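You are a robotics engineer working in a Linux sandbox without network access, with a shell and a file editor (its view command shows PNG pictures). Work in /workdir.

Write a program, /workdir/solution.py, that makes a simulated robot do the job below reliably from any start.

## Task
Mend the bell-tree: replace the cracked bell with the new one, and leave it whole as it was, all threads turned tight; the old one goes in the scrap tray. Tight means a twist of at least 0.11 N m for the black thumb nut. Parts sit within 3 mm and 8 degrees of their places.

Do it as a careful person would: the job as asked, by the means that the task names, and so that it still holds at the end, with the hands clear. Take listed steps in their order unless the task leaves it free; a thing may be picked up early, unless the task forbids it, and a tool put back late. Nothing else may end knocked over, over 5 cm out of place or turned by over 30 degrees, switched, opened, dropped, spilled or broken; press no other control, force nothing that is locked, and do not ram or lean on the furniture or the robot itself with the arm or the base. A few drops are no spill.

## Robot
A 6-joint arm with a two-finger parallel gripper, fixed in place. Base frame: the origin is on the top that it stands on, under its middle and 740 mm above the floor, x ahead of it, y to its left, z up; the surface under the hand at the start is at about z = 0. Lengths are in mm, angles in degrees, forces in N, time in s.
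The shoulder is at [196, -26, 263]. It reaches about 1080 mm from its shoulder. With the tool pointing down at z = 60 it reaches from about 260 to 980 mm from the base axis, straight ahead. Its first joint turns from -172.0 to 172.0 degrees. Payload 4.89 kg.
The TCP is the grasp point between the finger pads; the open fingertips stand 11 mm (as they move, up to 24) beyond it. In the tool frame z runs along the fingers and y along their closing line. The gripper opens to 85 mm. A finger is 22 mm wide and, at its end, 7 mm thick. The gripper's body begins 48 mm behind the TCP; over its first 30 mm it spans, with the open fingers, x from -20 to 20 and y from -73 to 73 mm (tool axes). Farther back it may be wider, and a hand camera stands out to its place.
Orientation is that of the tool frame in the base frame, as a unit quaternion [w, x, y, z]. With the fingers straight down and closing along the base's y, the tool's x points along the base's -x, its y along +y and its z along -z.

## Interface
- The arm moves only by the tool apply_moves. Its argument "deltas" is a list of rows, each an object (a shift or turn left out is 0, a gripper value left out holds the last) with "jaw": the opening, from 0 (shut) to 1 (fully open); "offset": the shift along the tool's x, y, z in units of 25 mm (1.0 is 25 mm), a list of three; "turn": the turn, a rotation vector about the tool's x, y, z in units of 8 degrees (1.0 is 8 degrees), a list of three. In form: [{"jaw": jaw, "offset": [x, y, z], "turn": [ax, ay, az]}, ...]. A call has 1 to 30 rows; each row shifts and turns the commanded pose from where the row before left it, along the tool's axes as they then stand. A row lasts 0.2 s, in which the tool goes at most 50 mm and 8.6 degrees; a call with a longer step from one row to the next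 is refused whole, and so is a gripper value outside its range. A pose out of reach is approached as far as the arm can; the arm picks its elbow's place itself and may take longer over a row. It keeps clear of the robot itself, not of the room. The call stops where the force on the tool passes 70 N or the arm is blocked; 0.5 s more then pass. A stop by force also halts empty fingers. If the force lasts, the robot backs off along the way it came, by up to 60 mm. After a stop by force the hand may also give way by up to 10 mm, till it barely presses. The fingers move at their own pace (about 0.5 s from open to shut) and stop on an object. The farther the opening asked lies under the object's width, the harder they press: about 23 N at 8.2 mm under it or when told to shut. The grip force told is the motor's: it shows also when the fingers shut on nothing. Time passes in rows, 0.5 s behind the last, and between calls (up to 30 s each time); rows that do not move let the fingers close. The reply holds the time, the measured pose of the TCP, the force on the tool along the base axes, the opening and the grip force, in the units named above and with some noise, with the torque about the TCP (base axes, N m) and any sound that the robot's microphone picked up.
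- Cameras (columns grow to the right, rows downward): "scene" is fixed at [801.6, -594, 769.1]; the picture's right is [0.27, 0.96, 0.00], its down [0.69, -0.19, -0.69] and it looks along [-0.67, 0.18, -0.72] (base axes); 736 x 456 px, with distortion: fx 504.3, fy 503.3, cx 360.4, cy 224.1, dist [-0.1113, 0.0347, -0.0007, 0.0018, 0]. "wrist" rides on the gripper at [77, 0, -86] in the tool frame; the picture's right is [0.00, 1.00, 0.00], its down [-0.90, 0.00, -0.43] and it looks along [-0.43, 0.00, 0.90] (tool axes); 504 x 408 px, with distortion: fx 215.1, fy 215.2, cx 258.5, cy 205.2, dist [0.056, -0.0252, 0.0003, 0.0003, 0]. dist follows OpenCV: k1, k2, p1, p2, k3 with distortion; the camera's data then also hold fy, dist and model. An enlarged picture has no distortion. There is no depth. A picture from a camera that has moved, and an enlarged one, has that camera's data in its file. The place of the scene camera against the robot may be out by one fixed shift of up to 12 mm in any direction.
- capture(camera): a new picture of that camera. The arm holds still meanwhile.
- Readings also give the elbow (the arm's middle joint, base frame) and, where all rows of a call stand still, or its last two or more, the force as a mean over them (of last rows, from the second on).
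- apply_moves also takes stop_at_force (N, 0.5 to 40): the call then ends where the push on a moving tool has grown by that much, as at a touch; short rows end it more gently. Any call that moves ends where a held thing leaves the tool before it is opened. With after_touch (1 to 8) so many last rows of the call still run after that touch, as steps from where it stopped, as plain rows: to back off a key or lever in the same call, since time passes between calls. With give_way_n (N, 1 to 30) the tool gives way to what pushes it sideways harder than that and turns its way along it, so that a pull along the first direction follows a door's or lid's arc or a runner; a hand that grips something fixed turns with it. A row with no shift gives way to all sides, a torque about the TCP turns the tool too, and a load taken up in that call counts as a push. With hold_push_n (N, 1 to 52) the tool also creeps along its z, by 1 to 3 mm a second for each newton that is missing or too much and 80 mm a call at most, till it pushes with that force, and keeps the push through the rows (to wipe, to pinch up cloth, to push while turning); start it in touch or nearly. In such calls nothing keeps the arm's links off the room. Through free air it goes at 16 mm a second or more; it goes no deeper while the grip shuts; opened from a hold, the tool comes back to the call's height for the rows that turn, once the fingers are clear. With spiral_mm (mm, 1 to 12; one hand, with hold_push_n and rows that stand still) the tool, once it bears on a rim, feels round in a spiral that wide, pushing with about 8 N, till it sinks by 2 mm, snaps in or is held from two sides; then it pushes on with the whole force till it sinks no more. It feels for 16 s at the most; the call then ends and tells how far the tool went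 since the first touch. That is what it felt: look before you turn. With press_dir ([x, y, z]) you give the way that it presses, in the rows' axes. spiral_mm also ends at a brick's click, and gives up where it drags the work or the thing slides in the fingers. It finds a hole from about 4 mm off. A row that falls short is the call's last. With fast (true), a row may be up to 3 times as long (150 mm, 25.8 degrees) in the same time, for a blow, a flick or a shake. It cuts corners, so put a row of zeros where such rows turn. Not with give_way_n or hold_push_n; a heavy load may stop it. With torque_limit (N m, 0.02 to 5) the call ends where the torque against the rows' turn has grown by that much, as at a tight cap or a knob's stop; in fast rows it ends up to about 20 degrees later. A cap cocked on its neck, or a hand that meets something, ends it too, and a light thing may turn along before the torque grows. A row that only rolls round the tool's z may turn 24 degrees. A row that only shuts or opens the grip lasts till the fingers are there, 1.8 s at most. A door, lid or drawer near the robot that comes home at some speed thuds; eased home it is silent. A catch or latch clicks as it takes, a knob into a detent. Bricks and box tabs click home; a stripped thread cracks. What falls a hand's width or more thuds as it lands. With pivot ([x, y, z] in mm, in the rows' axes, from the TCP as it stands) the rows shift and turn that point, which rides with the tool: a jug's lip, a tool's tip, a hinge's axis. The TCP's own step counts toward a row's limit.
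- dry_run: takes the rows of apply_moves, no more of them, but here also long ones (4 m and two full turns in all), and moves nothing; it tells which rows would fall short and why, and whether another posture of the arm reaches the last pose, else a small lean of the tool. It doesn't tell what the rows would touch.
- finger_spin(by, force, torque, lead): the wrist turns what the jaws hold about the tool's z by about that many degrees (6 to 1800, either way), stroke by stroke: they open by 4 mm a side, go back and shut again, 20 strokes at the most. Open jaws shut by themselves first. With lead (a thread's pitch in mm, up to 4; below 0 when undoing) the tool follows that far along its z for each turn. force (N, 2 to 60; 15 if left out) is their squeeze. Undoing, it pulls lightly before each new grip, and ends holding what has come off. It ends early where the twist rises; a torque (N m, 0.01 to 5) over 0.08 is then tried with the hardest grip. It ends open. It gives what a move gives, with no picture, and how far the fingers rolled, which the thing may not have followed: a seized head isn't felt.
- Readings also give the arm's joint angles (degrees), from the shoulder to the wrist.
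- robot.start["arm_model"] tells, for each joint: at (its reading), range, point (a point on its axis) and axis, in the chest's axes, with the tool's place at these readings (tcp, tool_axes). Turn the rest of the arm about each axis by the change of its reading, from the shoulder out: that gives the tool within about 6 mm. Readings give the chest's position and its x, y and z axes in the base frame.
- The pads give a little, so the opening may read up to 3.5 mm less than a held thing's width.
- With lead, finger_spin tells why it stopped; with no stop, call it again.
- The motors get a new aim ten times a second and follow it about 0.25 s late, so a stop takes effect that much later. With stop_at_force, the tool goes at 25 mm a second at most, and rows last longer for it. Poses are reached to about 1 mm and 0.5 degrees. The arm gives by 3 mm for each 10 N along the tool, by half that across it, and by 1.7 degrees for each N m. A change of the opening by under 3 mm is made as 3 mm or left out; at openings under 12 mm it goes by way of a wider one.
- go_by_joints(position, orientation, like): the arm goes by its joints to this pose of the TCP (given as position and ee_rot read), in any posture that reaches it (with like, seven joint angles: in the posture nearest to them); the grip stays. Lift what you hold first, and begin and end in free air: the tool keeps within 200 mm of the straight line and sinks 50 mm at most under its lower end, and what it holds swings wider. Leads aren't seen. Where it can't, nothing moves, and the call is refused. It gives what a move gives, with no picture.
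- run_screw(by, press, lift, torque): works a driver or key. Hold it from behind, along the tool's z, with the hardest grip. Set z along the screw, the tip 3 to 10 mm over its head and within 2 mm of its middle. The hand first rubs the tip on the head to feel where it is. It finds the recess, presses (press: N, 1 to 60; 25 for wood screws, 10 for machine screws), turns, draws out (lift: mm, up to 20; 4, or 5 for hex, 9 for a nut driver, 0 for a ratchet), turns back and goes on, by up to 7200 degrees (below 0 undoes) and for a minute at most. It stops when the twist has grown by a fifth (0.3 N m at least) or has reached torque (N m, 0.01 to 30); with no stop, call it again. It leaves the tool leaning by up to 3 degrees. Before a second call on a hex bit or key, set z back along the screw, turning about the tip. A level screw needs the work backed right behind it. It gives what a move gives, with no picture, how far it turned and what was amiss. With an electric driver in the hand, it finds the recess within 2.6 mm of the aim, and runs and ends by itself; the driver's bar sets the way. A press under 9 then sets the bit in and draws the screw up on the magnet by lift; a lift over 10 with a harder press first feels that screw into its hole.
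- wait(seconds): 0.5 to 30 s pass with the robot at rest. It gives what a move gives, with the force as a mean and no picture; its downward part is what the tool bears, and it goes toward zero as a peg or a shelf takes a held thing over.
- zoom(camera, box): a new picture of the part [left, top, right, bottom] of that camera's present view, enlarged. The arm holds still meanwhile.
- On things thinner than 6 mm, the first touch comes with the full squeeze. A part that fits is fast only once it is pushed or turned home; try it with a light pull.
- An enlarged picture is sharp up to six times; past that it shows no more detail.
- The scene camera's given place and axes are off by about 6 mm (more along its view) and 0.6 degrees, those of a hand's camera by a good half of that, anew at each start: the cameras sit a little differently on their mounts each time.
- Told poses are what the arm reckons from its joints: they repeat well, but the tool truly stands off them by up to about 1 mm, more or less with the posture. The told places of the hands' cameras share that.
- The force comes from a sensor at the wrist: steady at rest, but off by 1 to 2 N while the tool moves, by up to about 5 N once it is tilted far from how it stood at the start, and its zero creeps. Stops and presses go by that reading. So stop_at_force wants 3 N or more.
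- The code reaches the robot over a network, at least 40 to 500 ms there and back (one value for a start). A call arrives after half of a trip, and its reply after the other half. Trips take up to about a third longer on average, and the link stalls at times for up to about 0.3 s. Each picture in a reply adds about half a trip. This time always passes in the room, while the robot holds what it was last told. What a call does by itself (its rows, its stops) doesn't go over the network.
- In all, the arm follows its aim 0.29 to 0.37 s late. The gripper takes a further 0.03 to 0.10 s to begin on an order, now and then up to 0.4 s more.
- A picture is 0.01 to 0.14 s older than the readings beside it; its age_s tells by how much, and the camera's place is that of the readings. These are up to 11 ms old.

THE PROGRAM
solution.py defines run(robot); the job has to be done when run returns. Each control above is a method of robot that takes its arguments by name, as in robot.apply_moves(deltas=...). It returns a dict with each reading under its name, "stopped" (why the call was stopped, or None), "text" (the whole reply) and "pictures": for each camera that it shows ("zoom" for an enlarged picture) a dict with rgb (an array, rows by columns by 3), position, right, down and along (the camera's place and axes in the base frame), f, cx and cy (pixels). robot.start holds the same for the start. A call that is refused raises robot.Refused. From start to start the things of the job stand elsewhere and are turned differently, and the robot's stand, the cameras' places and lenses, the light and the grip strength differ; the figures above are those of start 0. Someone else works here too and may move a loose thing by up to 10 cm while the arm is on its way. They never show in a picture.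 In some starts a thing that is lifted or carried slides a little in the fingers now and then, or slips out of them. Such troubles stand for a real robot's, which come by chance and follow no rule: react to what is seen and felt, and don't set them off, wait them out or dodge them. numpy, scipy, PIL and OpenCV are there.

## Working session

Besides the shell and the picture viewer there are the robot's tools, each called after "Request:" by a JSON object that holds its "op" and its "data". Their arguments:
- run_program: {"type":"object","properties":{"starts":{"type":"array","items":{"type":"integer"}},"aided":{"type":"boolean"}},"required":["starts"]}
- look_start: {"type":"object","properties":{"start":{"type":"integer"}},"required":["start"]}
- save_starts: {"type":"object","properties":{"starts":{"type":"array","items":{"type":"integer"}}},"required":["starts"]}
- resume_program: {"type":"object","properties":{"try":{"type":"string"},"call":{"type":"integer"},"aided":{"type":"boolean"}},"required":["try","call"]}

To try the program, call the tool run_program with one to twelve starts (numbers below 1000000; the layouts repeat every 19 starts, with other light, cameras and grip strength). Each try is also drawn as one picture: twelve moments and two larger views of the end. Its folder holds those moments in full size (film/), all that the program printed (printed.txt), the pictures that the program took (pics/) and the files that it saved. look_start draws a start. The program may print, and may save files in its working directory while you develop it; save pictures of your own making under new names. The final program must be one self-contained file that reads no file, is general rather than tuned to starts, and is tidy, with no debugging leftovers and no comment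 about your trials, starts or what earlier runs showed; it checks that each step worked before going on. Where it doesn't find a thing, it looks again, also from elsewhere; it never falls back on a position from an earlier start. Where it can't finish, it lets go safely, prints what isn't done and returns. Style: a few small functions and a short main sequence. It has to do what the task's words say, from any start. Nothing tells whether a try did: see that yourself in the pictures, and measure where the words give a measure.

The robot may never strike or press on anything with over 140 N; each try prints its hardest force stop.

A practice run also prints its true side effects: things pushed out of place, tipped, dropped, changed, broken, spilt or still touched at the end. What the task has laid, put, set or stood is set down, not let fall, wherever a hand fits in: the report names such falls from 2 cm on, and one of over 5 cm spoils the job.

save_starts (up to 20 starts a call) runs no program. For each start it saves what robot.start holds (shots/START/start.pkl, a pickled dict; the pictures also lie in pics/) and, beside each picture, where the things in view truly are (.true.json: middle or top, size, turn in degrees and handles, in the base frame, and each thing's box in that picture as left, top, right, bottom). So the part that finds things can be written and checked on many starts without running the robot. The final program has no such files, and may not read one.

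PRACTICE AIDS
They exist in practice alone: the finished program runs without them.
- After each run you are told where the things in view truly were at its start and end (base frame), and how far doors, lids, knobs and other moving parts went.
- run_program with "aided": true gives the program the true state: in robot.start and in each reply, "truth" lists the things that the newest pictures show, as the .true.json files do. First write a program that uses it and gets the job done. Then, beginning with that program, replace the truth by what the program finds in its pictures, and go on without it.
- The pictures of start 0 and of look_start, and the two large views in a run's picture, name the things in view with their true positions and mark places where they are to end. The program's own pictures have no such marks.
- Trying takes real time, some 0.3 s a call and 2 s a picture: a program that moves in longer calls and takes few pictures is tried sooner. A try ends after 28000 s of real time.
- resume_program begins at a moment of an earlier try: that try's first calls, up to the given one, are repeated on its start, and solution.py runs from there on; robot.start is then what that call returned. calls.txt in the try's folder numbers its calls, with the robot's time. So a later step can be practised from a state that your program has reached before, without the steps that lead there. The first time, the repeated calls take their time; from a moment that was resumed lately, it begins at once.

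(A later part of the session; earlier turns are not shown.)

```bash
cd /workdir && wc -l dev/main.py && sed -n 1,520p dev/main.py
```

```text
1014 dev/main.py
"""Mends the bell-tree: strips it down to the cracked bell, scraps that, and builds it up with the new one.

Lengths are in mm and angles in degrees, in the base frame. A pose of the hand is [x, y, z, heading, lean, roll].
Parts are held with a leaning hand: the rod then passes the palm, and the wrist camera looks down their bore.
"""
from contextlib import suppress
from dataclasses import dataclass
from functools import cached_property

import cv2
import numpy as np
from scipy import ndimage
from scipy.optimize import least_squares
from scipy.spatial import cKDTree
from scipy.spatial.transform import Rotation

UP = np.array([0.0, 0.0, 1.0])
FINGERS_DOWN = Rotation.from_euler("x", 180, degrees=True)
SHOULDER, UPPER_ARM, FOREARM = np.array([60.0, 0.0, 263.0]), 425.0, 392.0
CAMERA = np.array([77.0, 0.0, -86.0])
HAND_BALLS = np.array([[0, 40, -55, 30], [0, -40, -55, 30], [0, 0, -105, 42], [80, 0, -102, 22],
                       [-30, 0, -105, 30], [0, 0, -170, 44], [0, 0, -242, 68]])
TURNS = np.arange(-135, 151, 15)
LOWEST_AT_LEAN = {-78: 38, -70: 23, -58: 0, 0: 0, 45: 0}
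NUT_HOLD = 20.5 * UP, -UP
FINGER_ROW, PAD, OPEN, ATTEMPTS = 225, 11.0, 85.0, 14
LEAN, TRAVEL_Z, LOOK_Z, SURVEY_Z, HOVER = -39.0, 240.0, 380.0, 540.0, 40.0
ROD_TOP, NUT_SEAT, TOP_SEAT, TIER, PITCH, TIGHT = 195.0, 189.5, 171.0, 23.9, 1.0, 0.11
TRAY_SIDE, TRAY_RIM, TRAY_FLOOR = 130.0, 25.0, 4.0
BELL_WIDTHS = (44.8, 49.9, 54.6, 60.4)


class Mishap(Exception):
    """A step did not work out."""


# ---------------------------------------------------------------- geometry

def length(vectors):
    return np.linalg.norm(vectors, axis=-1)


def unit(vectors):
    return np.asarray(vectors, float) / length(vectors)[..., None]


def flattened(axis):
    return unit(axis * [1, 1, 0] + [1e-9, 0, 0])


def across(axis):
    """Two unit vectors at right angles to an axis and to each other."""
    first = unit(np.cross(axis, UP if abs(axis[2]) < 0.7 else [0.0, 1.0, 0.0]))
    return np.array([first, np.cross(axis, first)])


def spokes(count, axis=UP):
    turn = np.linspace(0, 2 * np.pi, count, endpoint=False)
    return np.c_[np.cos(turn), np.sin(turn)] @ across(axis)


def lattice(middle, reach, step):
    """A square of points on the table."""
    ticks = np.arange(-reach, reach + 1, step)
    return np.stack(np.meshgrid(middle[0] + ticks, middle[1] + ticks, [0.0]), -1).reshape(-1, 3)


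def angle_between(first, second):
    return np.degrees(np.arccos(np.clip(first @ second, -1, 1)))


def attitude(pose):
    return Rotation.from_euler("ZYX", pose[3:], degrees=True) * FINGERS_DOWN


def to_base(pose, point):
    return pose[:3] + attitude(pose).apply(point)


def to_tool(pose, point):
    return attitude(pose).inv().apply(point - pose[:3])


def shifted(pose, shift):
    return pose + np.r_[shift, 0, 0, 0]


def raised(pose, height):
    return shifted(pose, max(height - pose[2], 0) * UP)


def easy_heading(point):
    """The heading that leaves the last joint in the middle of its range."""
    x, y = point[:2] - SHOULDER[:2]
    return np.degrees(np.arctan2(y, x) - np.arcsin(min(134 / np.hypot(x, y), 1))) + 180


def make_pose(position, rotation):
    heading, lean, roll = (rotation * FINGERS_DOWN).as_euler("ZYX", degrees=True)
    easy = easy_heading(position)
    return np.r_[position, easy + (heading - easy + 180) % 360 - 180, lean, roll]


def poses_for(hold, middle, axis=UP, turns=TURNS):
    """Poses, one for each heading, that bring a point and an axis of the tool frame to a middle and an axis."""
    point, (x, y, z) = hold
    tilt = Rotation.from_rotvec(np.cross(UP, axis) / np.sinc(angle_between(UP, axis) / 180))
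    lean, roll = np.degrees([-np.arcsin(x), np.arctan2(-y, -z)])
    rotations = [tilt * attitude(np.r_[middle, easy_heading(middle) + turn, lean, roll]) for turn in turns]
    return [make_pose(middle - rotation.apply(point), rotation) for rotation in rotations]


def upward(lean):
    """The way up in the frame of a hand that leans so."""
    return np.array([-np.sin(np.radians(lean)), 0.0, -np.cos(np.radians(lean))])


def pad_middle(opening):
    """The middle of the square that ends the finger pads, in the tool frame."""
    return np.array([0, 0, np.sqrt(57.15 ** 2 - (max(opening, 33) / 2 - 4.9) ** 2) - 32 - PAD])


def pad_depth(lean):
    """How far the pads' lowest corner lies under their middle."""
    return PAD * abs(upward(lean)).sum()


def arm_balls(pose):
    """Middles and radii of balls that cover the hand, the wrist joints and the forearm."""
    middles = to_base(pose, HAND_BALLS[:, :3])
    swing = np.radians(easy_heading(middles[-1]))
    hinge = np.array([np.sin(swing), -np.cos(swing), 0.0])
    joint = middles[-1] + 100 * unit(np.cross(hinge, attitude(pose).apply(UP)))
    wrist = joint - 127 * hinge
    span, back = length(SHOULDER - wrist), unit(SHOULDER - wrist)
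    bend = np.arccos(np.clip((span ** 2 + FOREARM ** 2 - UPPER_ARM ** 2) / (2 * span * FOREARM), -1, 1))
    forearm = wrist + np.outer(np.arange(0, 261, 65), np.cos(bend) * back + np.sin(bend) * np.cross(hinge, back))
    return np.vstack([middles, joint, forearm]), np.r_[HAND_BALLS[:, 3], 72, 80, 66, 62, 62, 62]


# ---------------------------------------------------------------- pictures

class View:
    """A picture of the wrist camera, with the camera's place corrected by the mount's shift and turn."""

    def __init__(self, picture, mount):
        self.picture, self.rgb = picture, picture["rgb"]
        self.focal = np.array([picture["f"], picture.get("fy", picture["f"])])
        self.centre = np.array([picture["cx"], picture["cy"]])
        self.dist = picture.get("dist", np.zeros(5))
        self.remount(mount)

    def remount(self, mount):
        told = np.array([self.picture[key] for key in ("right", "down", "along")]).T
        self.eye = self.picture["position"] + told @ mount[:3]
        self.axes = told @ Rotation.from_rotvec(mount[3:], degrees=True).as_matrix()

    def bulge(self, flat):
        square = np.minimum((flat ** 2).sum(-1, keepdims=True), 2.5)
        return 1 + self.dist[0] * square + self.dist[1] * square ** 2

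    def project(self, points):
        local = (points - self.eye) @ self.axes
        flat = local[..., :2] / np.maximum(local[..., 2:], 1.0)
        return flat * self.bulge(flat) * self.focal + self.centre

    def rays(self, pixels):
        flat = (pixels - self.centre) / self.focal
        return unit(np.c_[flat / self.bulge(flat / self.bulge(flat)), np.ones(len(flat))] @ self.axes.T)

    def scale(self, point):
        """Pixels per mm at a point."""
        return self.focal[0] / max((point - self.eye) @ self.axes[:, 2], 1.0)

    def sample(self, image, points):
        columns, rows = np.moveaxis(self.project(points), -1, 0)
        return ndimage.map_coordinates(image.astype(np.float32), [rows, columns], order=0)

    @cached_property
    def tints(self):
        """Brightness, redness and blueness, as logarithms."""
        red, green, blue = np.log(cv2.GaussianBlur(self.rgb.astype(np.float32), (0, 0), 1.2) + 8).transpose(2, 0, 1)
        return np.array([green, red - green, blue - green])

    @cached_property
    def colours(self):
        light, red, blue = self.tints
        return {"gold": (blue < -0.4) & (red > 0.05) & (red < 0.55), "red": (red > 0.55) & (blue > -0.35),
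                "dark": (light < np.median(light[:FINGER_ROW]) - 0.35) & (abs(red) < 0.3) & (blue > -0.3),
                "green": red < -0.2}

    def share(self, colour, places, pattern):
        """For each place, the share of a pattern of points around it that has a colour."""
        return self.sample(self.colours[colour], places[:, None] + pattern).mean(1)

    @cached_property
    def edges(self):
        """Pixels on sharp edges, the angles of their normals, and how faint they are beside their neighbours."""
        lab = cv2.cvtColor((self.rgb / 255).astype(np.float32) ** 0.8, cv2.COLOR_RGB2Lab)
        lab = cv2.GaussianBlur(lab * np.float32([1, 1.7, 1.7]), (0, 0), 1.2)
        gx, gy = cv2.Sobel(lab, -1, 1, 0), cv2.Sobel(lab, -1, 0, 1)
        cos2, sin2 = (gx * gx - gy * gy).sum(2), 2 * (gx * gy).sum(2)
        strength, angle = np.hypot(cos2, sin2) ** 0.5, np.arctan2(sin2, cos2) / 2
        gain = 20 * strength / max(np.percentile(strength, 35), 2.0)
        ridge = cv2.Canny(np.int16(gain * np.cos(angle)), np.int16(gain * np.sin(angle)), 50, 80, L2gradient=True)
        sharp = strength > 1.6 * cv2.morphologyEx(strength, cv2.MORPH_OPEN, np.ones((9, 9)))
        rows, columns = np.nonzero((ridge > 0) & sharp)
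        faint = 1 - strength / cv2.dilate(strength + 1e-3, np.ones((15, 15)))
        return np.c_[columns, rows], angle[rows, columns], faint[rows, columns]

    def blank(self, point, radius):
        """Forgets the edges around a point."""
        keep = length(self.edges[0] - self.project(point)) > radius * self.scale(point)
        self.edges = tuple(values[keep] for values in self.edges)


class Shape:
    """A round part: its profile as (radius, height) pairs, the radii of the rims on its ends, and its bore's depth."""

    def __init__(self, profile, top=(), bottom=(), depth=0.0):
        self.profile, self.top, self.bottom, self.depth = np.array(profile, float), top, bottom, depth
        self.radius, self.height = self.profile.max(0)

    def extent(self, rise):
        """How far the part reaches below its middle, for an axis with this upward share."""
        return (self.profile @ [np.sqrt(max(1 - rise ** 2, 0)), -rise]).max() + rise * self.height / 2

    def outline(self, view, middle, axis):
        radii, levels = (self.profile - [0, self.height / 2]).T[..., None, None]
        skin = (radii * spokes(120, axis) + levels * axis).reshape(-1, 3)
        pixels = view.project(middle + skin)
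        hull = cv2.convexHull(pixels.astype(np.float32), returnPoints=False)[:, 0]
        hull = np.r_[hull, hull[0]]
        arc = np.r_[0, length(np.diff(pixels[hull], axis=0)).cumsum()]
        even = np.linspace(0, arc[-1], 72, endpoint=False)
        return np.array([np.interp(even, arc, column) for column in skin[hull].T]).T, np.ones(72, bool)

    def rims(self, view, middle, axis):
        """Yields the rims on the end that faces the camera, and what shows of the bore's far rim."""
        facing = unit(view.eye - middle) @ axis
        radii, out = (self.top, axis) if facing > 0 else (self.bottom, -axis)
        ring, end = spokes(36, axis), self.height / 2 * out
        for radius in radii if abs(facing) > 0.2 else ():
            yield end + radius * ring, np.ones(36, bool)
        if self.depth and facing > 0.8:
            rim = end - self.depth * out + radii[0] * ring
            sight = view.eye - middle - rim
            yield rim, length(rim + sight * self.depth / (sight @ out)[:, None] - end) < radii[0] - 0.3

    def contour(self, view, middle, axis):
        """The points of the outline and the bore that a view shows, from the middle, and their normals' angles."""
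        points, angles = [], []
        for loop, shown in (self.outline(view, middle, axis), *self.rims(view, middle, axis)):
            pixels = view.project(middle + loop)
            along = np.roll(pixels, -1, 0) - np.roll(pixels, 1, 0)
            points.append(loop[shown])
            angles.append(np.arctan2(-along[:, 0], along[:, 1])[shown])
        return np.concatenate(points), np.concatenate(angles)


def bell_shape(width):
    radius, arc = 0.511 * width, np.linspace(0, np.pi / 2, 9)
    shoulder = np.c_[radius - 11 + 11 * np.cos(arc), 9.4 + 12.6 * np.sin(arc)]
    return Shape([(radius, 0), *shoulder], [3.5], [radius - 2.5, radius], 2)


NUT = Shape([(7.3, 0), (14.1, 6.5), (14.1, 14), (13.1, 15)], [3.3, 13.1], [3.3, 7.3], 15)
SPACER = Shape([(8, 0), (8, 22)], [3.5, 8], [3.5, 8], 22)
FOOT = Shape([(55, 0), (55, 11)])
ROD_END = Shape([(3, 0), (3, 7), (2.07, 8)], [2.07])


def vote(view, shape, middle, axis, reach):
    """The share of the contour that edges support, at the best place within reach across the view, and that pose."""
    scale = view.scale(middle)
    cell = max(1.2 * scale, 2)
    offsets, angles = shape.contour(view, middle, axis)
    pixels, edge_angles, _ = view.edges
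    point, edge = np.nonzero(np.cos(2 * (angles[:, None] - edge_angles)) > 0.9)
    shifts = (pixels[edge] - view.project(middle + offsets)[point]) / cell
    size = int(reach * scale / cell) + 2
    near = length(shifts) < size - 1
    bins = np.floor(shifts[near]).astype(int) + size
    votes = np.zeros((len(offsets), 2 * size + 1, 2 * size + 1), bool)
    for right, down in np.ndindex(2, 2):
        votes[point[near], bins[:, 0] + right, bins[:, 1] + down] = True
    share = votes.mean(0)
    shift = np.array(np.unravel_index(share.argmax(), share.shape)) - size
    return share.max(), middle + view.axes[:, :2] @ shift * cell / scale, axis


def match(view, shape, middle, axis, reach):
    """Pairs contour points with edges: the points, their pixels and normals, and the share that found a partner."""
    def key(pixels, angles, faint):
        return np.c_[pixels / max(reach * view.scale(middle), 2), 1.5 * np.cos(2 * angles), 1.5 * np.sin(2 * angles), 0.7 * faint]

    offsets, angles = shape.contour(view, middle, axis)
    gap, index = cKDTree(key(*view.edges)).query(key(view.project(middle + offsets), angles, 0 * angles))
    found = gap < 1
    return offsets[found], view.edges[0][index[found]], np.c_[np.cos(angles), np.sin(angles)][found], found.mean()


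def fit(view, shape, guess, guess_axis, slack=(10, 10, 10), tilt_slack=10.0, reaches=(3, 2, 1.2, 0.8, 0.5)):
    """Fits a shape to the edges near a guess. Gives the share of its contour that fits, its middle and its axis."""
    middle, axis = guess, guess_axis
    for reach in reaches:
        offsets, pixels, normals, _ = match(view, shape, middle, axis, reach)

        def misfit(step):
            turn = Rotation.from_rotvec(step[3:] @ across(axis), degrees=True)
            gaps = ((view.project(middle + step[:3] + offsets @ turn.as_matrix().T) - pixels) * normals).sum(1)
            gaps /= view.scale(middle)
            return np.r_[gaps / np.hypot(1, 4 * gaps / reach) ** 0.5 / 0.7, (middle + step[:3] - guess) / slack,
                         np.degrees(turn.apply(axis) - guess_axis) / tilt_slack]

        step = least_squares(misfit, np.zeros(5), max_nfev=6).x
        middle, axis = middle + step[:3], Rotation.from_rotvec(step[3:] @ across(axis), degrees=True).apply(axis)
    return match(view, shape, middle, axis, 0.5)[3], middle, axis


def best(results):
    return max(results, key=lambda result: result[0])


def tilts(axis, most):
    """An axis, and others evenly spread around it up to some angle."""
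    return [axis] + [np.cos(tilt) * axis + np.sin(tilt) * spoke for tilt in np.radians(np.arange(18, most + 1, 18))
                     for spoke in spokes(int(18.5 * np.sin(tilt)) + 1, axis)]


def recognise(view, shape, middle, axes):
    """The best fit of a shape near a place and near one of some axes. In doubt, the part stands straight."""
    straight = [fit(view, shape, *vote(view, shape, middle, axis, 15)[1:], 10, 0.3)
                for axis in (UP, -UP) if max(axes @ axis) > 0.8]
    guesses = sorted((vote(view, shape, middle, axis, 15) for axis in axes), key=lambda guess: -guess[0])
    aslant = [fit(view, shape, *guess[1:]) for guess in guesses[:2 + len(axes) // 20]]
    return best([(share + 0.1, *pose) for share, *pose in straight] + aslant)


def spot_tree(view):
    """How much the likeliest place looks like a cone of brass on a dark foot, and that place."""
    places, ring = lattice(view.eye, 600, 6), spokes(12)
    cone = np.concatenate([radius * ring + height * UP for radius, height in ((32, 52), (30, 75), (27, 99))])
    score = view.share("gold", places, cone) * view.share("dark", places, 48 * ring + 11 * UP)
    score *= 1 - view.share("dark", places, 68 * ring) - view.share("gold", places, 68 * ring)
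    return score.max(), places[score.argmax()]


def spot_tray(views, near):
    """The share of the tray that shows red at its likeliest place, and that place."""
    places = lattice(near, 500, 5)
    red = np.any([view.sample(view.colours["red"], places + TRAY_RIM * UP) for view in views], axis=0)
    densest = places[ndimage.uniform_filter(red.reshape(201, 201).astype(float), 22).argmax()]
    patch = places[red & (length(places - densest) < TRAY_SIDE)]
    return len(patch) * 25 / TRAY_SIDE ** 2, patch.mean(0) if len(patch) else near


def bare_table(view, tree):
    """The pixels of the smooth surface that the tree stands on."""
    slope = np.linalg.norm(np.gradient(view.tints * np.reshape([1, 3, 3], (3, 1, 1)), axis=(1, 2)), axis=(0, 1))
    smooth = slope < 0.012 + 2 * np.median(slope[:FINGER_ROW])
    around = tree + np.concatenate([radius * spokes(40) for radius in (90, 130, 170)])
    around = around[view.sample(smooth & ~view.colours["dark"], around) > 0]
    if len(around) < 20:
        return np.zeros_like(smooth)
    light, red, blue = [tint - np.median(view.sample(tint, around)) for tint in view.tints]
    alike = smooth & (abs(light + 0.2) < 0.65) & (abs(red + 0.03) < 0.1) & (abs(blue - 0.04) < 0.16)
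    labels = ndimage.label(ndimage.binary_opening(alike, iterations=2))[0]
    table = labels == 1 + np.bincount(view.sample(labels, around).astype(int), minlength=2)[1:].argmax()
    return ndimage.binary_closing(table, iterations=2)


def spot_bell(views, tables, tree):
    """The likeliest place of a loose bell: a disc of brass with bare table or felt around it."""
    places, scores = lattice(tree, 500, 5) + 20 * UP, []
    for view, table in zip(views, tables):
        ground = view.sample(table | view.colours["green"], places[:, None] + 46 * spokes(16)).mean(1)
        scores.append(view.share("gold", places, 22 * spokes(12)) ** 2 * ground)
    return places[(np.sum(scores, axis=0) * (length(places - tree) > 80)).argmax()]


def tall_points(first, second):
    """Points of things that stand high above the table, from two pictures taken side by side."""
    greys = [cv2.cvtColor(view.rgb[:FINGER_ROW], cv2.COLOR_RGB2GRAY) for view in (first, second)]
    corners = cv2.goodFeaturesToTrack(greys[0], 600, 0.01, 4)
    moved = cv2.calcOpticalFlowPyrLK(*greys, corners, None, winSize=(13, 13))[0]
    back = cv2.calcOpticalFlowPyrLK(*greys[::-1], moved, None, winSize=(13, 13))[0]
    rays, other_rays, base = first.rays(corners[:, 0]), second.rays(moved[:, 0]), second.eye - first.eye
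    normals = np.cross(rays, other_rays)
    points = first.eye + rays * ((np.cross(base, other_rays) * normals).sum(1) / (length(normals) ** 2 + 1e-12))[:, None]
    sound = (length(back - corners)[:, 0] < 0.5) & (abs(normals @ unit(base)) < 0.003)
    points = points[sound & (points[:, 2] > 60) & (points[:, 2] < 350)]
    return points[(length(points[:, None] - points) < 45).sum(1) > 3]


def calibrate(sightings, tree):
    """The tree's place and the camera's mount that best explain where its nut and foot were seen."""
    def misfit(values):
        gaps = [values[2:] / [0.7, 3, 3, 3, 0.3, 0.3, 0.3]]
        for view, local, level, radius in sightings:
            view.remount(values[3:])
            gap, sight = (values[:3] + level * UP - view.eye) @ view.axes - local, unit(local)
            gaps.append(np.r_[across(sight) @ gap / 0.2, sight @ gap * radius / (0.15 * length(local))])
        return np.concatenate(gaps)

    return np.split(least_squares(misfit, np.r_[tree, np.zeros(6)], loss="soft_l1").x, [3])


# ---------------------------------------------------------------- the parts and the arm

@dataclass(eq=False)
class Part:
    """A part of the tree, the height of its middle on the rod, and where it is now."""
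    name: str
    shape: Shape
    seat: float
    middle: np.ndarray
    axis: np.ndarray

    def lies_at(self, middle, axis):
        """Notes where the loose part was seen. Nearly level is level; of an upright spacer little but the top shows."""
        axis = -axis if self.shape is SPACER and axis[2] < 0 else axis
        self.middle, self.axis = middle, axis
        for level, doubt in ((UP, 35 if self.shape is SPACER else 4), (-UP, 4), (flattened(axis), 8)):
            if angle_between(axis, level) < doubt:
                self.middle, self.axis = middle + self.shape.height / 2 * (axis - level), level

    def grips(self):
        """Poses that grip the part, with a penalty each."""
        if angle_between(self.axis, UP) > 32:
            return self.righting_grips(self.axis) + (self.righting_grips(-self.axis) if self.shape is SPACER else [])
        pad, foot = pad_middle(2 * self.shape.radius), self.middle - self.shape.height / 2 * self.axis
        return [(pose, 15 * abs(lean - LEAN) + 4 * abs(pose[5])) for lean in (LEAN, -50, -62, -25, -10)
                for pose in poses_for((pad, upward(lean)), foot + pad_depth(lean) * self.axis, self.axis)]

    def righting_grips(self, axis):
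        """Grips of a fallen part: the more the hand leans toward its top, the farther it can right it."""
        pad, centre = pad_middle(2 * self.shape.radius), self.middle + (pad_depth(45) - self.shape.height / 2) * axis
        centre[2] = max(centre[2], self.middle[2] - self.shape.extent(axis[2]) + pad_depth(45) + 0.5)
        toward = np.degrees(np.arctan2(axis[1], axis[0])) - easy_heading(centre)
        turns = TURNS if axis[2] < -0.96 else toward + np.arange(0, 360, 90)
        return [(pose, 20 * max(angle_between(attitude(pose).apply(upward(-10)), axis), 40))
                for lean in (-50, -25, 0, 20, 40, 50) for pose in poses_for((pad, upward(lean)), centre, UP, turns)]

    def grip_at(self, pose):
        """The width that fingers in a pose will shut on, and the part's middle and axis in their frame after that."""
        point, axis = to_tool(pose, self.middle) * [1, 0, 1], attitude(pose).inv().apply(self.axis)
        if abs(axis[1]) > 0.7:
            return self.shape.height, (point, axis)
        return 2 * self.shape.radius, (point, unit(axis * [1, 0, 1]) * (-np.sign(axis[2]) if self.shape is SPACER else 1))


class Arm:
    """Moves the hand, takes its pictures and knows what it holds."""

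    def __init__(self, robot):
        self.robot, self.mount = robot, np.zeros(6)
        self.held = self.hold = self.held_width = None
        self.note(robot.start)
        self.first_pose, self.first_view = self.pose, View(robot.start["pictures"]["wrist"], self.mount)

    def note(self, reply, aim=None):
        """Takes in a reply, and tells whether the hand got to its aim."""
        self.pose = make_pose(np.array(reply["position"]), Rotation.from_quat(np.roll(reply["ee_rot"], -1)))
        self.width, self.twist = reply["gripper_width"], reply["ft_torque"][2]
        hindered = reply["stopped"] or "leant on" in reply["text"]
        arrived = aim is not None and not hindered and abs((self.pose - aim + 180) % 360 - 180).max() < 8
        self.aim = aim if arrived else self.pose
        if self.held:
            part = self.held
            part.middle, part.axis = to_base(self.pose, self.hold[0]), attitude(self.pose).apply(self.hold[1])
            if self.width < self.held_width - 6 or "left the tool" in reply["text"]:
                self.held = None
                raise Mishap(f"the {part.name} slipped out of the fingers")
        return arrived

    def rows(self, poses, step, turn):
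        path = [self.aim]
        for pose in poses:
            change = pose - path[-1]
            count = np.ceil(max(length(change[:3]) / step, abs(change[3:]).sum() / turn))
            path += list(np.linspace(path[-1], pose, int(count) + 1)[1:])
        return [{"offset": (to_tool(old, new[:3]) / 25).tolist(),
                 "turn": ((attitude(old).inv() * attitude(new)).as_rotvec(degrees=True) / 8).tolist()}
                for old, new in zip(path, path[1:])] or [{}]

    def can_reach(self, poses):
        return "would fall short" not in self.robot.dry_run(deltas=self.rows(poses, 200, 40))["text"]

    def move(self, *poses, step=35.0, **guards):
        """Goes through the poses, and tells whether it got to the last one."""
        rows = self.rows(poses, step, 8)
        for first in range(0, len(rows), 30):
            reply = self.robot.apply_moves(deltas=rows[first:first + 30], **guards)
            if reply["stopped"]:
                break
        return self.note(reply, poses[-1])

    def swing_forward(self):
        """Turns the first joint out of its rear range, where the stand's mast hems the arm in."""
        joint = easy_heading(self.pose) - 180
        turns = Rotation.from_rotvec(np.linspace(0 * UP, (np.clip(joint, -85, 85) - joint) * UP, 9), degrees=True)
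        self.move(*[np.r_[SHOULDER + spoke, self.pose[3:]] for spoke in turns.apply(self.pose[:3] - SHOULDER)])

    def touches(self, pose, step, force=4):
        """Feels its way to a pose, and tells whether it met something."""
        return not self.move(pose, step=step, stop_at_force=force)

    def settle(self, pose, tolerance):
        """Takes out most of what the motors leave between the hand and a pose close by."""
        for _ in range(3):
            miss = (pose - self.pose)[:3]
            if length(miss) > tolerance:
                self.move(shifted(self.aim, miss * (0.6 if length(miss) < 1.5 else 1.0)))

    def jaws(self, opening):
        self.note(self.robot.apply_moves(deltas=[{"jaw": min(opening / OPEN, 1)}, {}]), self.aim)

    def grip(self, part):
        self.jaws(0)
```

```bash
cd /workdir && sed -n 520,1100p dev/main.py
```

```text
        self.jaws(0)
        width, hold = part.grip_at(self.pose)
        if abs(self.width - width) > 2.8:
            raise Mishap(f"the fingers did not get the {part.name}")
        self.held, self.hold, self.held_width = part, hold, self.width

    def release(self):
        self.held = None
        self.jaws(self.width + 16)
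        self.move(shifted(self.aim, HOVER * UP), step=10)
        self.jaws(OPEN)

    def spin(self, way, torque):
        """Spins the nut along its thread until the wrist stops by itself, and tells why it did."""
        for _ in range(6):
            reply = self.robot.finger_spin(by=720 * way, lead=PITCH * way, force=15, torque=torque)
            self.note(reply)
            if reply["stopped"]:
                break
        return reply["stopped"] or "it turns without end"

    def capture(self):
        return View(self.robot.capture(camera="wrist")["pictures"]["wrist"], self.mount)

    def zoom(self, point, span):
        """An enlarged picture that shows so many mm around a point."""
        twin, size = to_base(self.first_pose, to_tool(self.pose, point)), np.array(self.first_view.rgb.shape[1::-1])
        half = np.clip(span * self.first_view.scale(twin) / size[1], 1 / 6, 0.98) * size / 2
        centre = np.clip(self.first_view.project(twin), half + 1, size - half - 1)
        box = np.r_[centre - half, centre + half].round().astype(int).tolist()
        return View(self.robot.zoom(camera="wrist", box=box)["pictures"]["zoom"], self.mount)


# ---------------------------------------------------------------- the work place

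class Bench:
    """Knows what stands where, and finds the hand a clear way there."""

    def __init__(self, arm):
        self.arm, self.parts, self.tall = arm, [], np.empty((0, 3))
        self.tree, self.tray, self.spots = arm.pose[:3] * [1, 1, 0], None, None
        self.goal, self.failed_goals = arm.pose, []

    def on_rod(self, part):
        return length((part.middle - self.tree)[:2]) < 4 and abs(part.middle[2] - part.seat) < 10

    def tree_is_at(self, place):
        shift = (place - self.tree) * [1, 1, 0]
        for part in filter(self.on_rod, self.parts):
            part.middle = part.middle + shift
        self.tree = self.tree + shift

    def clearance(self, middles, radii):
        """The least gap between some balls and the tree or other tall things, whose tops may have gone unseen."""
        gaps = [length(middles - self.tree - height * UP) - 45 + height / 7 for height in range(40, 191, 30)]
        gaps.append((length(middles[:, None] - self.tall) - self.tall[:, 2] / 4).min(1, initial=1e3))
        return (np.min(gaps, axis=0) - radii).min()

    def snags(self, pose, opening):
        """Whether the hand or a fingertip would come down on a low thing beside its aim."""
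        if not self.parts or pose[2] > 80:
            return False
        things = np.array([[*self.tree[:2], FOOT.height, FOOT.radius], [*self.tray[:2], TRAY_RIM, 0.7 * TRAY_SIDE]]
                          + [[*part.middle + part.shape.extent(-part.axis[2]) * UP, part.shape.radius] for part in self.parts])
        things = things[length(things[:, :2] - to_base(pose, pad_middle(opening))[:2]) > things[:, 3]]
        middles, radii = arm_balls(pose)
        tips = to_base(pose, pad_middle(opening) + np.outer([-0.5, 0.5], [0, opening, 0]))
        apart = np.vstack([middles, tips])[:, None] - things[:, :3]
        gaps = np.hypot((length(apart[..., :2]) - things[:, 3]).clip(0), apart[..., 2].clip(0))
        return (gaps.min(1) < np.r_[radii, PAD, PAD]).any()

    def cost(self, pose):
        """How awkward a pose is: close to tall things, cramped, stretched, far off, or like one that failed."""
        middles, radii = arm_balls(pose)
        gap = self.clearance(middles, radii)
        if gap < 3 or any(middles[:, 2] < radii + 16 * (radii > 60)):
            return np.inf
        stretch = max(abs(length(middles[len(HAND_BALLS) - 1] - SHOULDER) - 560) - 140, 0)
        turn = max(abs(pose[3] - easy_heading(pose)) - 75, 0) + abs(pose[3:] - self.arm.aim[3:]).sum() / 2
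        alike = [length((pose - goal)[:3]) < 40 and (pose[3] - goal[3] + 25) % 180 < 50 for goal in self.failed_goals]
        return 5 * max(45 - gap, 0) + stretch + turn + 400 * sum(alike)

    def route(self, goal):
        """The way to a pose: straight if it is near, else up, across and down, over the tree if need be."""
        start = self.arm.aim
        if length((goal - start)[:2]) < 25 and abs(goal - start)[3:].max() < 22:
            return [goal]
        for height in (100, TRAVEL_Z, TRAVEL_Z + 40, TRAVEL_Z + 80):
            ends = raised(start, height), raised(goal, height)
            passing = np.linspace(*ends, 14)
            beside_tree = length((passing[:, :3] - self.tree)[:, :2]).min() > 120
            if (beside_tree or height >= TRAVEL_Z) and min(self.clearance(*arm_balls(pose)) for pose in passing) > 12:
                break
        return [*ends, goal]

    def reach(self, choices, shift=0 * UP):
        """Goes to the handiest of some poses with penalties, but for a shift. Gives that pose."""
        costs = np.array([self.cost(pose) + penalty for pose, penalty in choices])
        for index in np.argsort(costs)[:min(np.isfinite(costs).sum(), 50)]:
            self.goal = choices[index][0]
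            route = self.route(shifted(self.goal, shift))
            if self.arm.can_reach(route + [self.goal]):
                if not self.arm.move(*route):
                    raise Mishap("the arm was stopped on its way")
                return self.goal
        raise Mishap("the hand has no clear way there")

    def look_down(self, place, height, turn=0):
        """Brings the camera straight over a place."""
        self.reach(list(zip(poses_for((CAMERA, upward(-25)), np.r_[place[:2], height]), 5 * abs(TURNS - turn))))

    def look_aslant(self, place):
        """Brings the camera to where it sees a place aslant, past the tree and past the fingers."""
        sight = (LOOK_Z - place[2]) / np.cos(np.radians(22)) * -upward(-3)
        poses = poses_for((CAMERA + sight, upward(-25)), place)
        gaps = [length((to_base(pose, CAMERA + 0.75 * sight) - self.tree)[:2]) for pose in poses]
        self.reach([(pose, 4 * max(90 - gap, 0)) for pose, gap in zip(poses, gaps)])


# ---------------------------------------------------------------- finding things

def scan(bench):
    """Adds the tall things in sight to the obstacles, and gives a picture."""
    arm, first = bench.arm, bench.arm.capture()
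    if arm.move(shifted(arm.aim, attitude(arm.aim).apply([0, 35, 0]))):
        points = tall_points(first, arm.capture())
        bench.tall = np.vstack([bench.tall, points[length((points - bench.tree)[:, :2]) > 65]])
    return first


def find_tree(bench):
    """Looks for the tree from high up, swinging farther round the robot until it shows."""
    arm = bench.arm
    for bearing in np.arctan2(arm.pose[1], arm.pose[0]) + np.radians([0, -35, 35, -70, 70, -105, 105]):
        with suppress(Mishap):
            bench.look_down(600 * np.array([np.cos(bearing), np.sin(bearing)]), SURVEY_Z)
            score, place = spot_tree(arm.capture())
            if score > 0.2:
                bench.look_down(place, SURVEY_Z)
                share, middle, _ = vote(arm.zoom(place, 200), FOOT, place + FOOT.height / 2 * UP, UP, 30)
                if share > 0.6:
                    return bench.tree_is_at(middle)
    raise Mishap("the bell-tree is not to be seen")


def sight_tree(bench, height, turn):
    """Yields where the tree's nut and foot show from straight above."""
    bench.look_down(bench.tree, height, turn)
    view = bench.arm.zoom(bench.tree, 150)
    for shape, level in ((NUT, NUT_SEAT), (FOOT, FOOT.height / 2)):
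        share, middle, _ = fit(view, shape, *vote(view, shape, bench.tree + level * UP, UP, 15)[1:], 30, 0.01)
        if share > 0.55:
            yield view, (middle - view.eye) @ view.axes, level, shape.radius


def survey(bench):
    """Finds the tree and the obstacles, and calibrates the camera. Gives pictures of all that is around."""
    find_tree(bench)
    views, sightings = [], []
    for turn in (0, -90, 90):
        sightings += sight_tree(bench, SURVEY_Z, turn)
        views.append(scan(bench))
    neighbours = bench.tall[length((bench.tall - SHOULDER)[:, :2]) > 350]
    for turn in (90, -90) if len(neighbours) else ():
        with suppress(Mishap):
            bench.look_down(np.median(neighbours, axis=0), SURVEY_Z, turn)
            scan(bench)
    for turn in (-90, 90, 0):
        sightings += sight_tree(bench, LOOK_Z, turn)
    if len(sightings) < 10:
        raise Mishap("the bell-tree was not seen clearly")
    bench.tree, bench.arm.mount = calibrate(sightings, bench.tree)
    return [View(view.picture, bench.arm.mount) for view in views]


def chart(bench, views):
    """Notes the tree's parts, the tray and the free spots on the table. Gives the rough place of the spare bell."""
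    kinds = [("nut", NUT, NUT_SEAT)]
    for tier, width in enumerate(BELL_WIDTHS):
        seat = TOP_SEAT - TIER * tier
        kinds += [(f"bell {tier + 1}", bell_shape(width), seat), (f"spacer {tier + 1}", SPACER, seat - 2)]
    bench.parts = [Part(name, shape, seat, bench.tree + seat * UP, UP) for name, shape, seat in kinds]
    tables, places = [bare_table(view, bench.tree) for view in views], lattice(bench.tree, 400, 10)
    bare = np.any([view.sample(table, places) for view, table in zip(views, tables)], axis=0)
    bench.spots = places[ndimage.distance_transform_edt(bare.reshape(81, 81), 10).ravel() >= 50]
    bench.tray = spot_tray(views, bench.tree)[1]
    return spot_bell(views, tables, bench.tree)


def check_tree(bench):
    """Measures anew where the rod stands, from above it."""
    view, foot = bench.arm.zoom(bench.tree + 100 * UP, 130), bench.tree + FOOT.height / 2 * UP
    share, foot, _ = fit(view, FOOT, *vote(view, FOOT, foot, UP, 15)[1:], 10, 0.01)
    if share < 0.4:
        find_tree(bench)
        raise Mishap("the bell-tree has moved")
    end = np.r_[foot[:2], bench.tree[2] + ROD_TOP - ROD_END.height / 2]
    share, rod, _ = fit(bench.arm.zoom(end, 40), ROD_END, end, UP, (2, 2, 0.01), 0.01, (1.2, 0.8, 0.5, 0.3))
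    bench.tree_is_at(rod if share > 0.4 else foot)


def look_around(bench, near):
    """Yields places on the table, first one and then a ring around it, each with the camera trained on it."""
    for place in np.r_[near[:2], 18] + np.vstack([0 * UP, 200 * spokes(6)]):
        with suppress(Mishap):
            bench.look_aslant(place)
            yield place


def find_tray(bench):
    for place in look_around(bench, bench.tray):
        share, tray = spot_tray([bench.arm.capture()], place)
        if share > 0.4:
            bench.look_aslant(tray)
            bench.tray = spot_tray([bench.arm.capture()], tray)[1]
            return
    raise Mishap("the scrap tray is not to be seen")


def likely_places(bench, part):
    """Yields places where a lost part may be: on the tree if it was last that high, then wherever its outline shows."""
    if part.middle[2] > part.seat - 10:
        yield from (bench.tree + level * UP for level in (part.seat, ROD_TOP - 8))
    for near in look_around(bench, part.middle):
        view = bench.arm.zoom(near, 340)
        for other in bench.parts:
            if other is not part:
                view.blank(other.middle, other.shape.radius + 5)
        for _ in range(3):
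            share, place, _ = best(vote(view, part.shape, near, axis, 190) for axis in tilts(UP, 180))
            if share < 0.5:
                break
            yield place
            view.blank(place, part.shape.radius + 5)


def identify(bench, part, place):
    """Takes a close look at a place, and notes the part's pose if it is there, and not clutter or one like it."""
    view = bench.arm.zoom(place, 2 * part.shape.radius + 50)
    share, middle, axis = recognise(view, part.shape, place, tilts(UP, 90 if part.shape is SPACER else 180))
    clutter = max(match(view, part.shape, middle + aside * flattened(axis), axis, 0.8)[3] for aside in (-28, 28))
    was_bare = length((bench.spots - middle)[:, :2]).min(initial=1e3) < 50
    twins = [other for other in bench.parts if other is not part and abs(other.shape.radius - part.shape.radius) < 4
             and length(np.cross(other.middle - view.eye, unit(middle - view.eye))) < 5]
    if share - clutter < (0.45 if was_bare else 0.6) or abs(middle[2] - place[2]) > 22 or twins:
        return False
    part.lies_at(middle, axis)
    return True


def search(bench, part):
    for place in likely_places(bench, part):
        with suppress(Mishap):
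            bench.look_aslant(place)
            if identify(bench, part, place):
                return
    raise Mishap(f"the {part.name} is not to be seen")


def find_spare(bench, place):
    """Finds the new bell. No two bells of the tree are alike, so its size tells which one it stands in for."""
    bench.look_aslant(place)
    view = bench.arm.zoom(place, 120)
    share, middle, axis, old = best((*vote(view, bell.shape, place, axis, 20), bell)
                                    for bell in bench.parts[1::2] for axis in tilts(UP, 20))
    new = Part("new bell", old.shape, old.seat, middle, axis)
    if not identify(bench, new, middle):
        raise Mishap("the new bell is not to be seen")
    old.name = "cracked bell"
    bench.parts.append(new)
    return old, new


def measure(bench, part):
    """Measures the pose of a loose part from close by."""
    view = bench.arm.zoom(part.middle, 2 * part.shape.radius + 25)
    share, middle, axis = recognise(view, part.shape, part.middle, tilts(part.axis, 20))
    if share < 0.45:
        raise Mishap(f"the {part.name} is not where it should be")
    part.lies_at(middle, axis)


def check_hold(bench, part):
    """Measures how the held part sits in the fingers."""
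    arm, view = bench.arm, bench.arm.zoom(part.middle, 2 * part.shape.radius + 25)
    view.blank(bench.tree + ROD_TOP * UP, ROD_END.radius + 0.4)
    share, middle, axis = fit(view, part.shape, *vote(view, part.shape, part.middle, part.axis, 15)[1:], 10, 1.5)
    if share > 0.45:
        arm.hold = to_tool(arm.pose, middle), attitude(arm.pose).inv().apply(axis)
    if share <= 0.45 or angle_between(arm.hold[1], upward(LEAN)) > 17:
        raise Mishap(f"the {part.name} needs another grip")


def in_tray(bench, part):
    return bench.arm.capture().share("red", part.middle[None], 38 * spokes(24))[0] > 0.4


# ---------------------------------------------------------------- steps

def lift(arm, height):
    """Lifts the held part, but lets it go rather than take anything along."""
    part = arm.held
    if arm.touches(shifted(arm.aim, height * UP), 5, force=8):
        arm.release()
        raise Mishap(f"the {part.name} caught on something")


def pick(bench, part):
    """Grips a part, on the rod or loose, and lifts it clear."""
    arm, threaded = bench.arm, bench.on_rod(part)
    if threaded:
        part.middle, part.axis = bench.tree + part.seat * UP, UP
    for _ in range(4):
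        middle, axis = part.middle, part.axis
        choices = [(pose, penalty + 2000 * bench.snags(pose, part.grip_at(pose)[0] + 10)) for pose, penalty in part.grips()]
        pose = bench.reach(choices, HOVER * (axis if axis[2] > 0.85 else UP))
        if threaded:
            check_tree(bench)
        else:
            measure(bench, part)
        if length(part.middle - middle) < 8 and angle_between(part.axis, axis) < 3:
            break
    pose = shifted(pose, part.middle - middle)
    arm.jaws(part.grip_at(pose)[0] + 13)
    if arm.touches(pose, 5):
        arm.move(shifted(arm.aim, 2 * UP))
    else:
        arm.settle(pose, 0.8)
    arm.grip(part)
    lift(arm, ROD_TOP - 6 - part.seat + part.shape.depth if threaded else 15)


def set_down(bench, part, places):
    """Sets the held part down by touch, as upright as the hand can, at the handiest of some places."""
    arm, (point, axis) = bench.arm, bench.arm.hold
    upright, choices = axis[2] < -0.6 and abs(axis[1]) < 0.3, []
    for way, lowest in [(axis, 0)] if upright else [(upward(lean), lowest) for lean, lowest in LOWEST_AT_LEAN.items()]:
        penalty = 60 * max(angle_between(way, axis), 20) + 10 * lowest
        choices += [(raised(pose, lowest), penalty + length(place - bench.tree) + 2000 * bench.snags(pose, OPEN))
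                    for place in places + part.shape.extent(way @ axis) * UP
                    for pose in poses_for((point, way), place, turns=TURNS[1::2]) if pose[2] > lowest - 17]
    pose = bench.reach(choices, 36 * UP)
    touched = arm.touches(shifted(pose, 5 * UP), 4) or arm.touches(shifted(pose, (-8 if upright else -2) * UP), 1.5)
    if arm.pose[2] > pose[2] + 10 or (upright and not touched):
        raise Mishap(f"the {part.name} did not meet the surface where it should")
    arm.release()
    measure(bench, part)


def park(bench, part):
    """Sets the held part on the bare table near the tree, well apart from other things."""
    others = [other.middle for other in bench.parts if other is not part]
    apart = length((bench.spots[:, None] - others)[..., :2]).min(1)
    spots = bench.spots[(apart > 80) & (length(bench.spots[:, None] - [bench.tree, bench.tray]).min(1) > 125)]
    set_down(bench, part, spots[np.argsort(length(spots - bench.tree))[:240:10]])
    if in_tray(bench, part):
        raise Mishap("the tray has moved")


def scrap(bench, part):
    """Sets the held part down in the middle of the tray."""
    check_hold(bench, part)
    set_down(bench, part, [bench.tray + TRAY_FLOOR * UP])
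    if not in_tray(bench, part):
        raise Mishap("the tray has moved")


def thread(bench, part):
    """Lowers the held part over the rod until it sits; the nut, until it sits on the thread."""
    arm, entry, clear = bench.arm, ROD_TOP - part.shape.height / 2 + part.shape.depth, ROD_TOP + 24
    check_hold(bench, part)
    bench.reach([(pose, 0) for pose in poses_for(arm.hold, bench.tree + part.seat * UP)], (clear - part.seat) * UP)
    for nudge in np.vstack([np.zeros((3, 3)), 0.7 * spokes(3)]):
        check_hold(bench, part)
        aim = bench.tree + nudge + (entry + 4) * UP
        if not arm.touches(min(poses_for(arm.hold, aim), key=lambda pose: abs(pose[3] - arm.pose[3])), 5):
            arm.settle(shifted(arm.pose, (aim - part.middle) * [1, 1, 0]), 0.6)
            if not any(arm.touches(shifted(arm.aim, (bench.tree[2] + level - part.middle[2]) * UP), step)
                       for level, step in ((entry - 4, 1), (min(part.seat + 5, entry - 4), 5), (part.seat - 5, 1.5))):
                break
        if part.middle[2] - bench.tree[2] < (entry - 4 if part.shape is NUT else part.seat + 3):
            arm.release()
            return check_tree(bench)
        lift(arm, entry + 12 - part.middle[2])
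    raise Mishap(f"the {part.name} did not go onto the rod")


def straddle(bench, nut):
    """Brings the open fingers straight down around the nut."""
    arm = bench.arm
    bench.look_down(bench.tree, LOOK_Z - 20)
    check_tree(bench)
    nut.middle, nut.axis = np.r_[bench.tree[:2], nut.middle[2]], UP
    pose = bench.reach([(poses_for(NUT_HOLD, nut.middle, turns=[0])[0], 0)], 25 * UP)
    arm.jaws(2 * NUT.radius + 15)
    if arm.touches(pose, 4):
        raise Mishap("the fingers met something beside the nut")
    arm.settle(pose, 0.5)


def unscrew(bench, nut):
    """Spins the nut off the rod, and lifts it clear. One that has caught on the thread's start is run on first."""
    arm = bench.arm
    straddle(bench, nut)
    if nut.middle[2] > nut.seat + 3:
        arm.spin(1, 0.05)
    outcome = arm.spin(-1, 0.4)
    if "come off" not in outcome:
        raise Mishap(f"the nut did not come off: {outcome}")
    nut.middle = to_base(arm.pose, NUT_HOLD[0])
    arm.grip(nut)
    lift(arm, 15)


def tighten(bench, nut):
    """Turns the seated nut on in short steps, until the twist that this takes is well over what is asked."""
    arm = bench.arm
    straddle(bench, nut)
    idle = arm.twist
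    arm.jaws(0)
    for margin in (2.4, 2.4, 1.3, 1.3, 1.3, 1.3):
        arm.move(*[arm.aim - [0, 0, 0, turn, 0, 0] for turn in (2.4, 4.8, 7.2)])
        if arm.twist - idle > margin * TIGHT:
            return arm.release()
    raise Mishap("the nut did not get tight")


def fasten(bench, nut):
    """Sets the held nut on the rod, spins it down onto the top bell and tightens it."""
    thread(bench, nut)
    straddle(bench, nut)
    outcome, seat = bench.arm.spin(1, 1.5 * TIGHT), bench.tree + nut.seat * UP
    bench.arm.release()
    bench.look_aslant(seat)
    if not identify(bench, nut, seat) or length(nut.middle - seat) > 3:
        raise Mishap(f"the nut did not run down to its place: {outcome}")
    tighten(bench, nut)


def clear_hand(bench):
    """Parks what the hand holds, and takes it up and away."""
    arm = bench.arm
    if arm.held:
        lift(arm, 20)
        park(bench, arm.held)
    else:
        arm.release()
    arm.move(raised(arm.aim, TRAVEL_Z), step=20)


def bring(bench, part, deliver):
    """Fetches a part and delivers it. After a mishap it looks at everything anew and begins again."""
    bench.failed_goals = []
    for attempt in range(ATTEMPTS):
        try:
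            if attempt:
                clear_hand(bench)
                bench.look_down(bench.tree, LOOK_Z)
                check_tree(bench)
                find_tray(bench)
                search(bench, part)
            (unscrew if part.shape is NUT and bench.on_rod(part) else pick)(bench, part)
            return deliver(bench, part)
        except (Mishap, bench.arm.robot.Refused) as mishap:
            print(f"Trying again: {mishap}.")
            bench.failed_goals.append(bench.goal)
    raise Mishap(f"the {part.name} could not be brought to its place")


def plan(bench):
    """Looks the work place over, and lists which part is to go where."""
    bench.arm.swing_forward()
    for _ in range(3):
        with suppress(Mishap):
            old, new = find_spare(bench, chart(bench, survey(bench)))
            find_tray(bench)
            nut, *above = bench.parts[:bench.parts.index(old)]
            return ([(part, park) for part in (nut, *above)] + [(old, scrap)]
                    + [(part, thread) for part in (new, *reversed(above))] + [(nut, fasten)])
    raise Mishap("the bell-tree, the new bell and the tray were not all found")


def run(robot):
    bench, moves = Bench(Arm(robot)), []
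    try:
        moves = plan(bench)
        while moves:
            bring(bench, *moves[0])
            moves.pop(0)
    except (Mishap, robot.Refused) as mishap:
        print(f"The bell-tree is not mended: {mishap}.")
        for part, deliver in moves:
            print(f"Not done: {deliver.__name__} the {part.name}.")
    with suppress(Mishap, robot.Refused):
        clear_hand(bench)
```

```bash
cd /workdir && ls runs | tail -15 && cat dev/build.sh && cat dev/tr.sh && cat runs/028*65*/printed.txt | head -20 && grep -n "did not go" runs/028*65*/trace.txt | head
```

```text
025_start22
026_start22
027_start28
028_start28
028_start33
028_start41
028_start46
028_start48
028_start55
028_start56
028_start61
028_start65
028_start70
028_start74
028_start77
#!/bin/bash
# build.sh DROP MAXD SALT
cd /workdir; cat dev/main.py dev/trace.py | sed "s/^_DROP, _MAXD, _SALT = .*/_DROP, _MAXD, _SALT = ${1:-0}, ${2:-1}, ${3:-0}/; s/^_LAY = .*/_LAY = ${4:-0}/" > solution.py; python -c "import solution"
#!/bin/bash
# tr.sh run from to [grep]
awk -v a=$2 -v b=$3 '{ if (match($0,/^ *#[0-9]+/)) { n=$1; sub("#","",n) } if (n+0>=a && n+0<=b) print }' /workdir/runs/$1/trace.txt | grep -E "${4:-.}" | sed -E 's/ +/ /g; s/hardest.*stops so far: [0-9]+//; s/apply_ //; s/(\.[0-9])[0-9]+/\1/g' | cut -c1-${5:-130}
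382: ! thread: Mishap('the spacer 2 did not go onto the rod')
383: PRINT Trying again: the spacer 2 did not go onto the rod.
```

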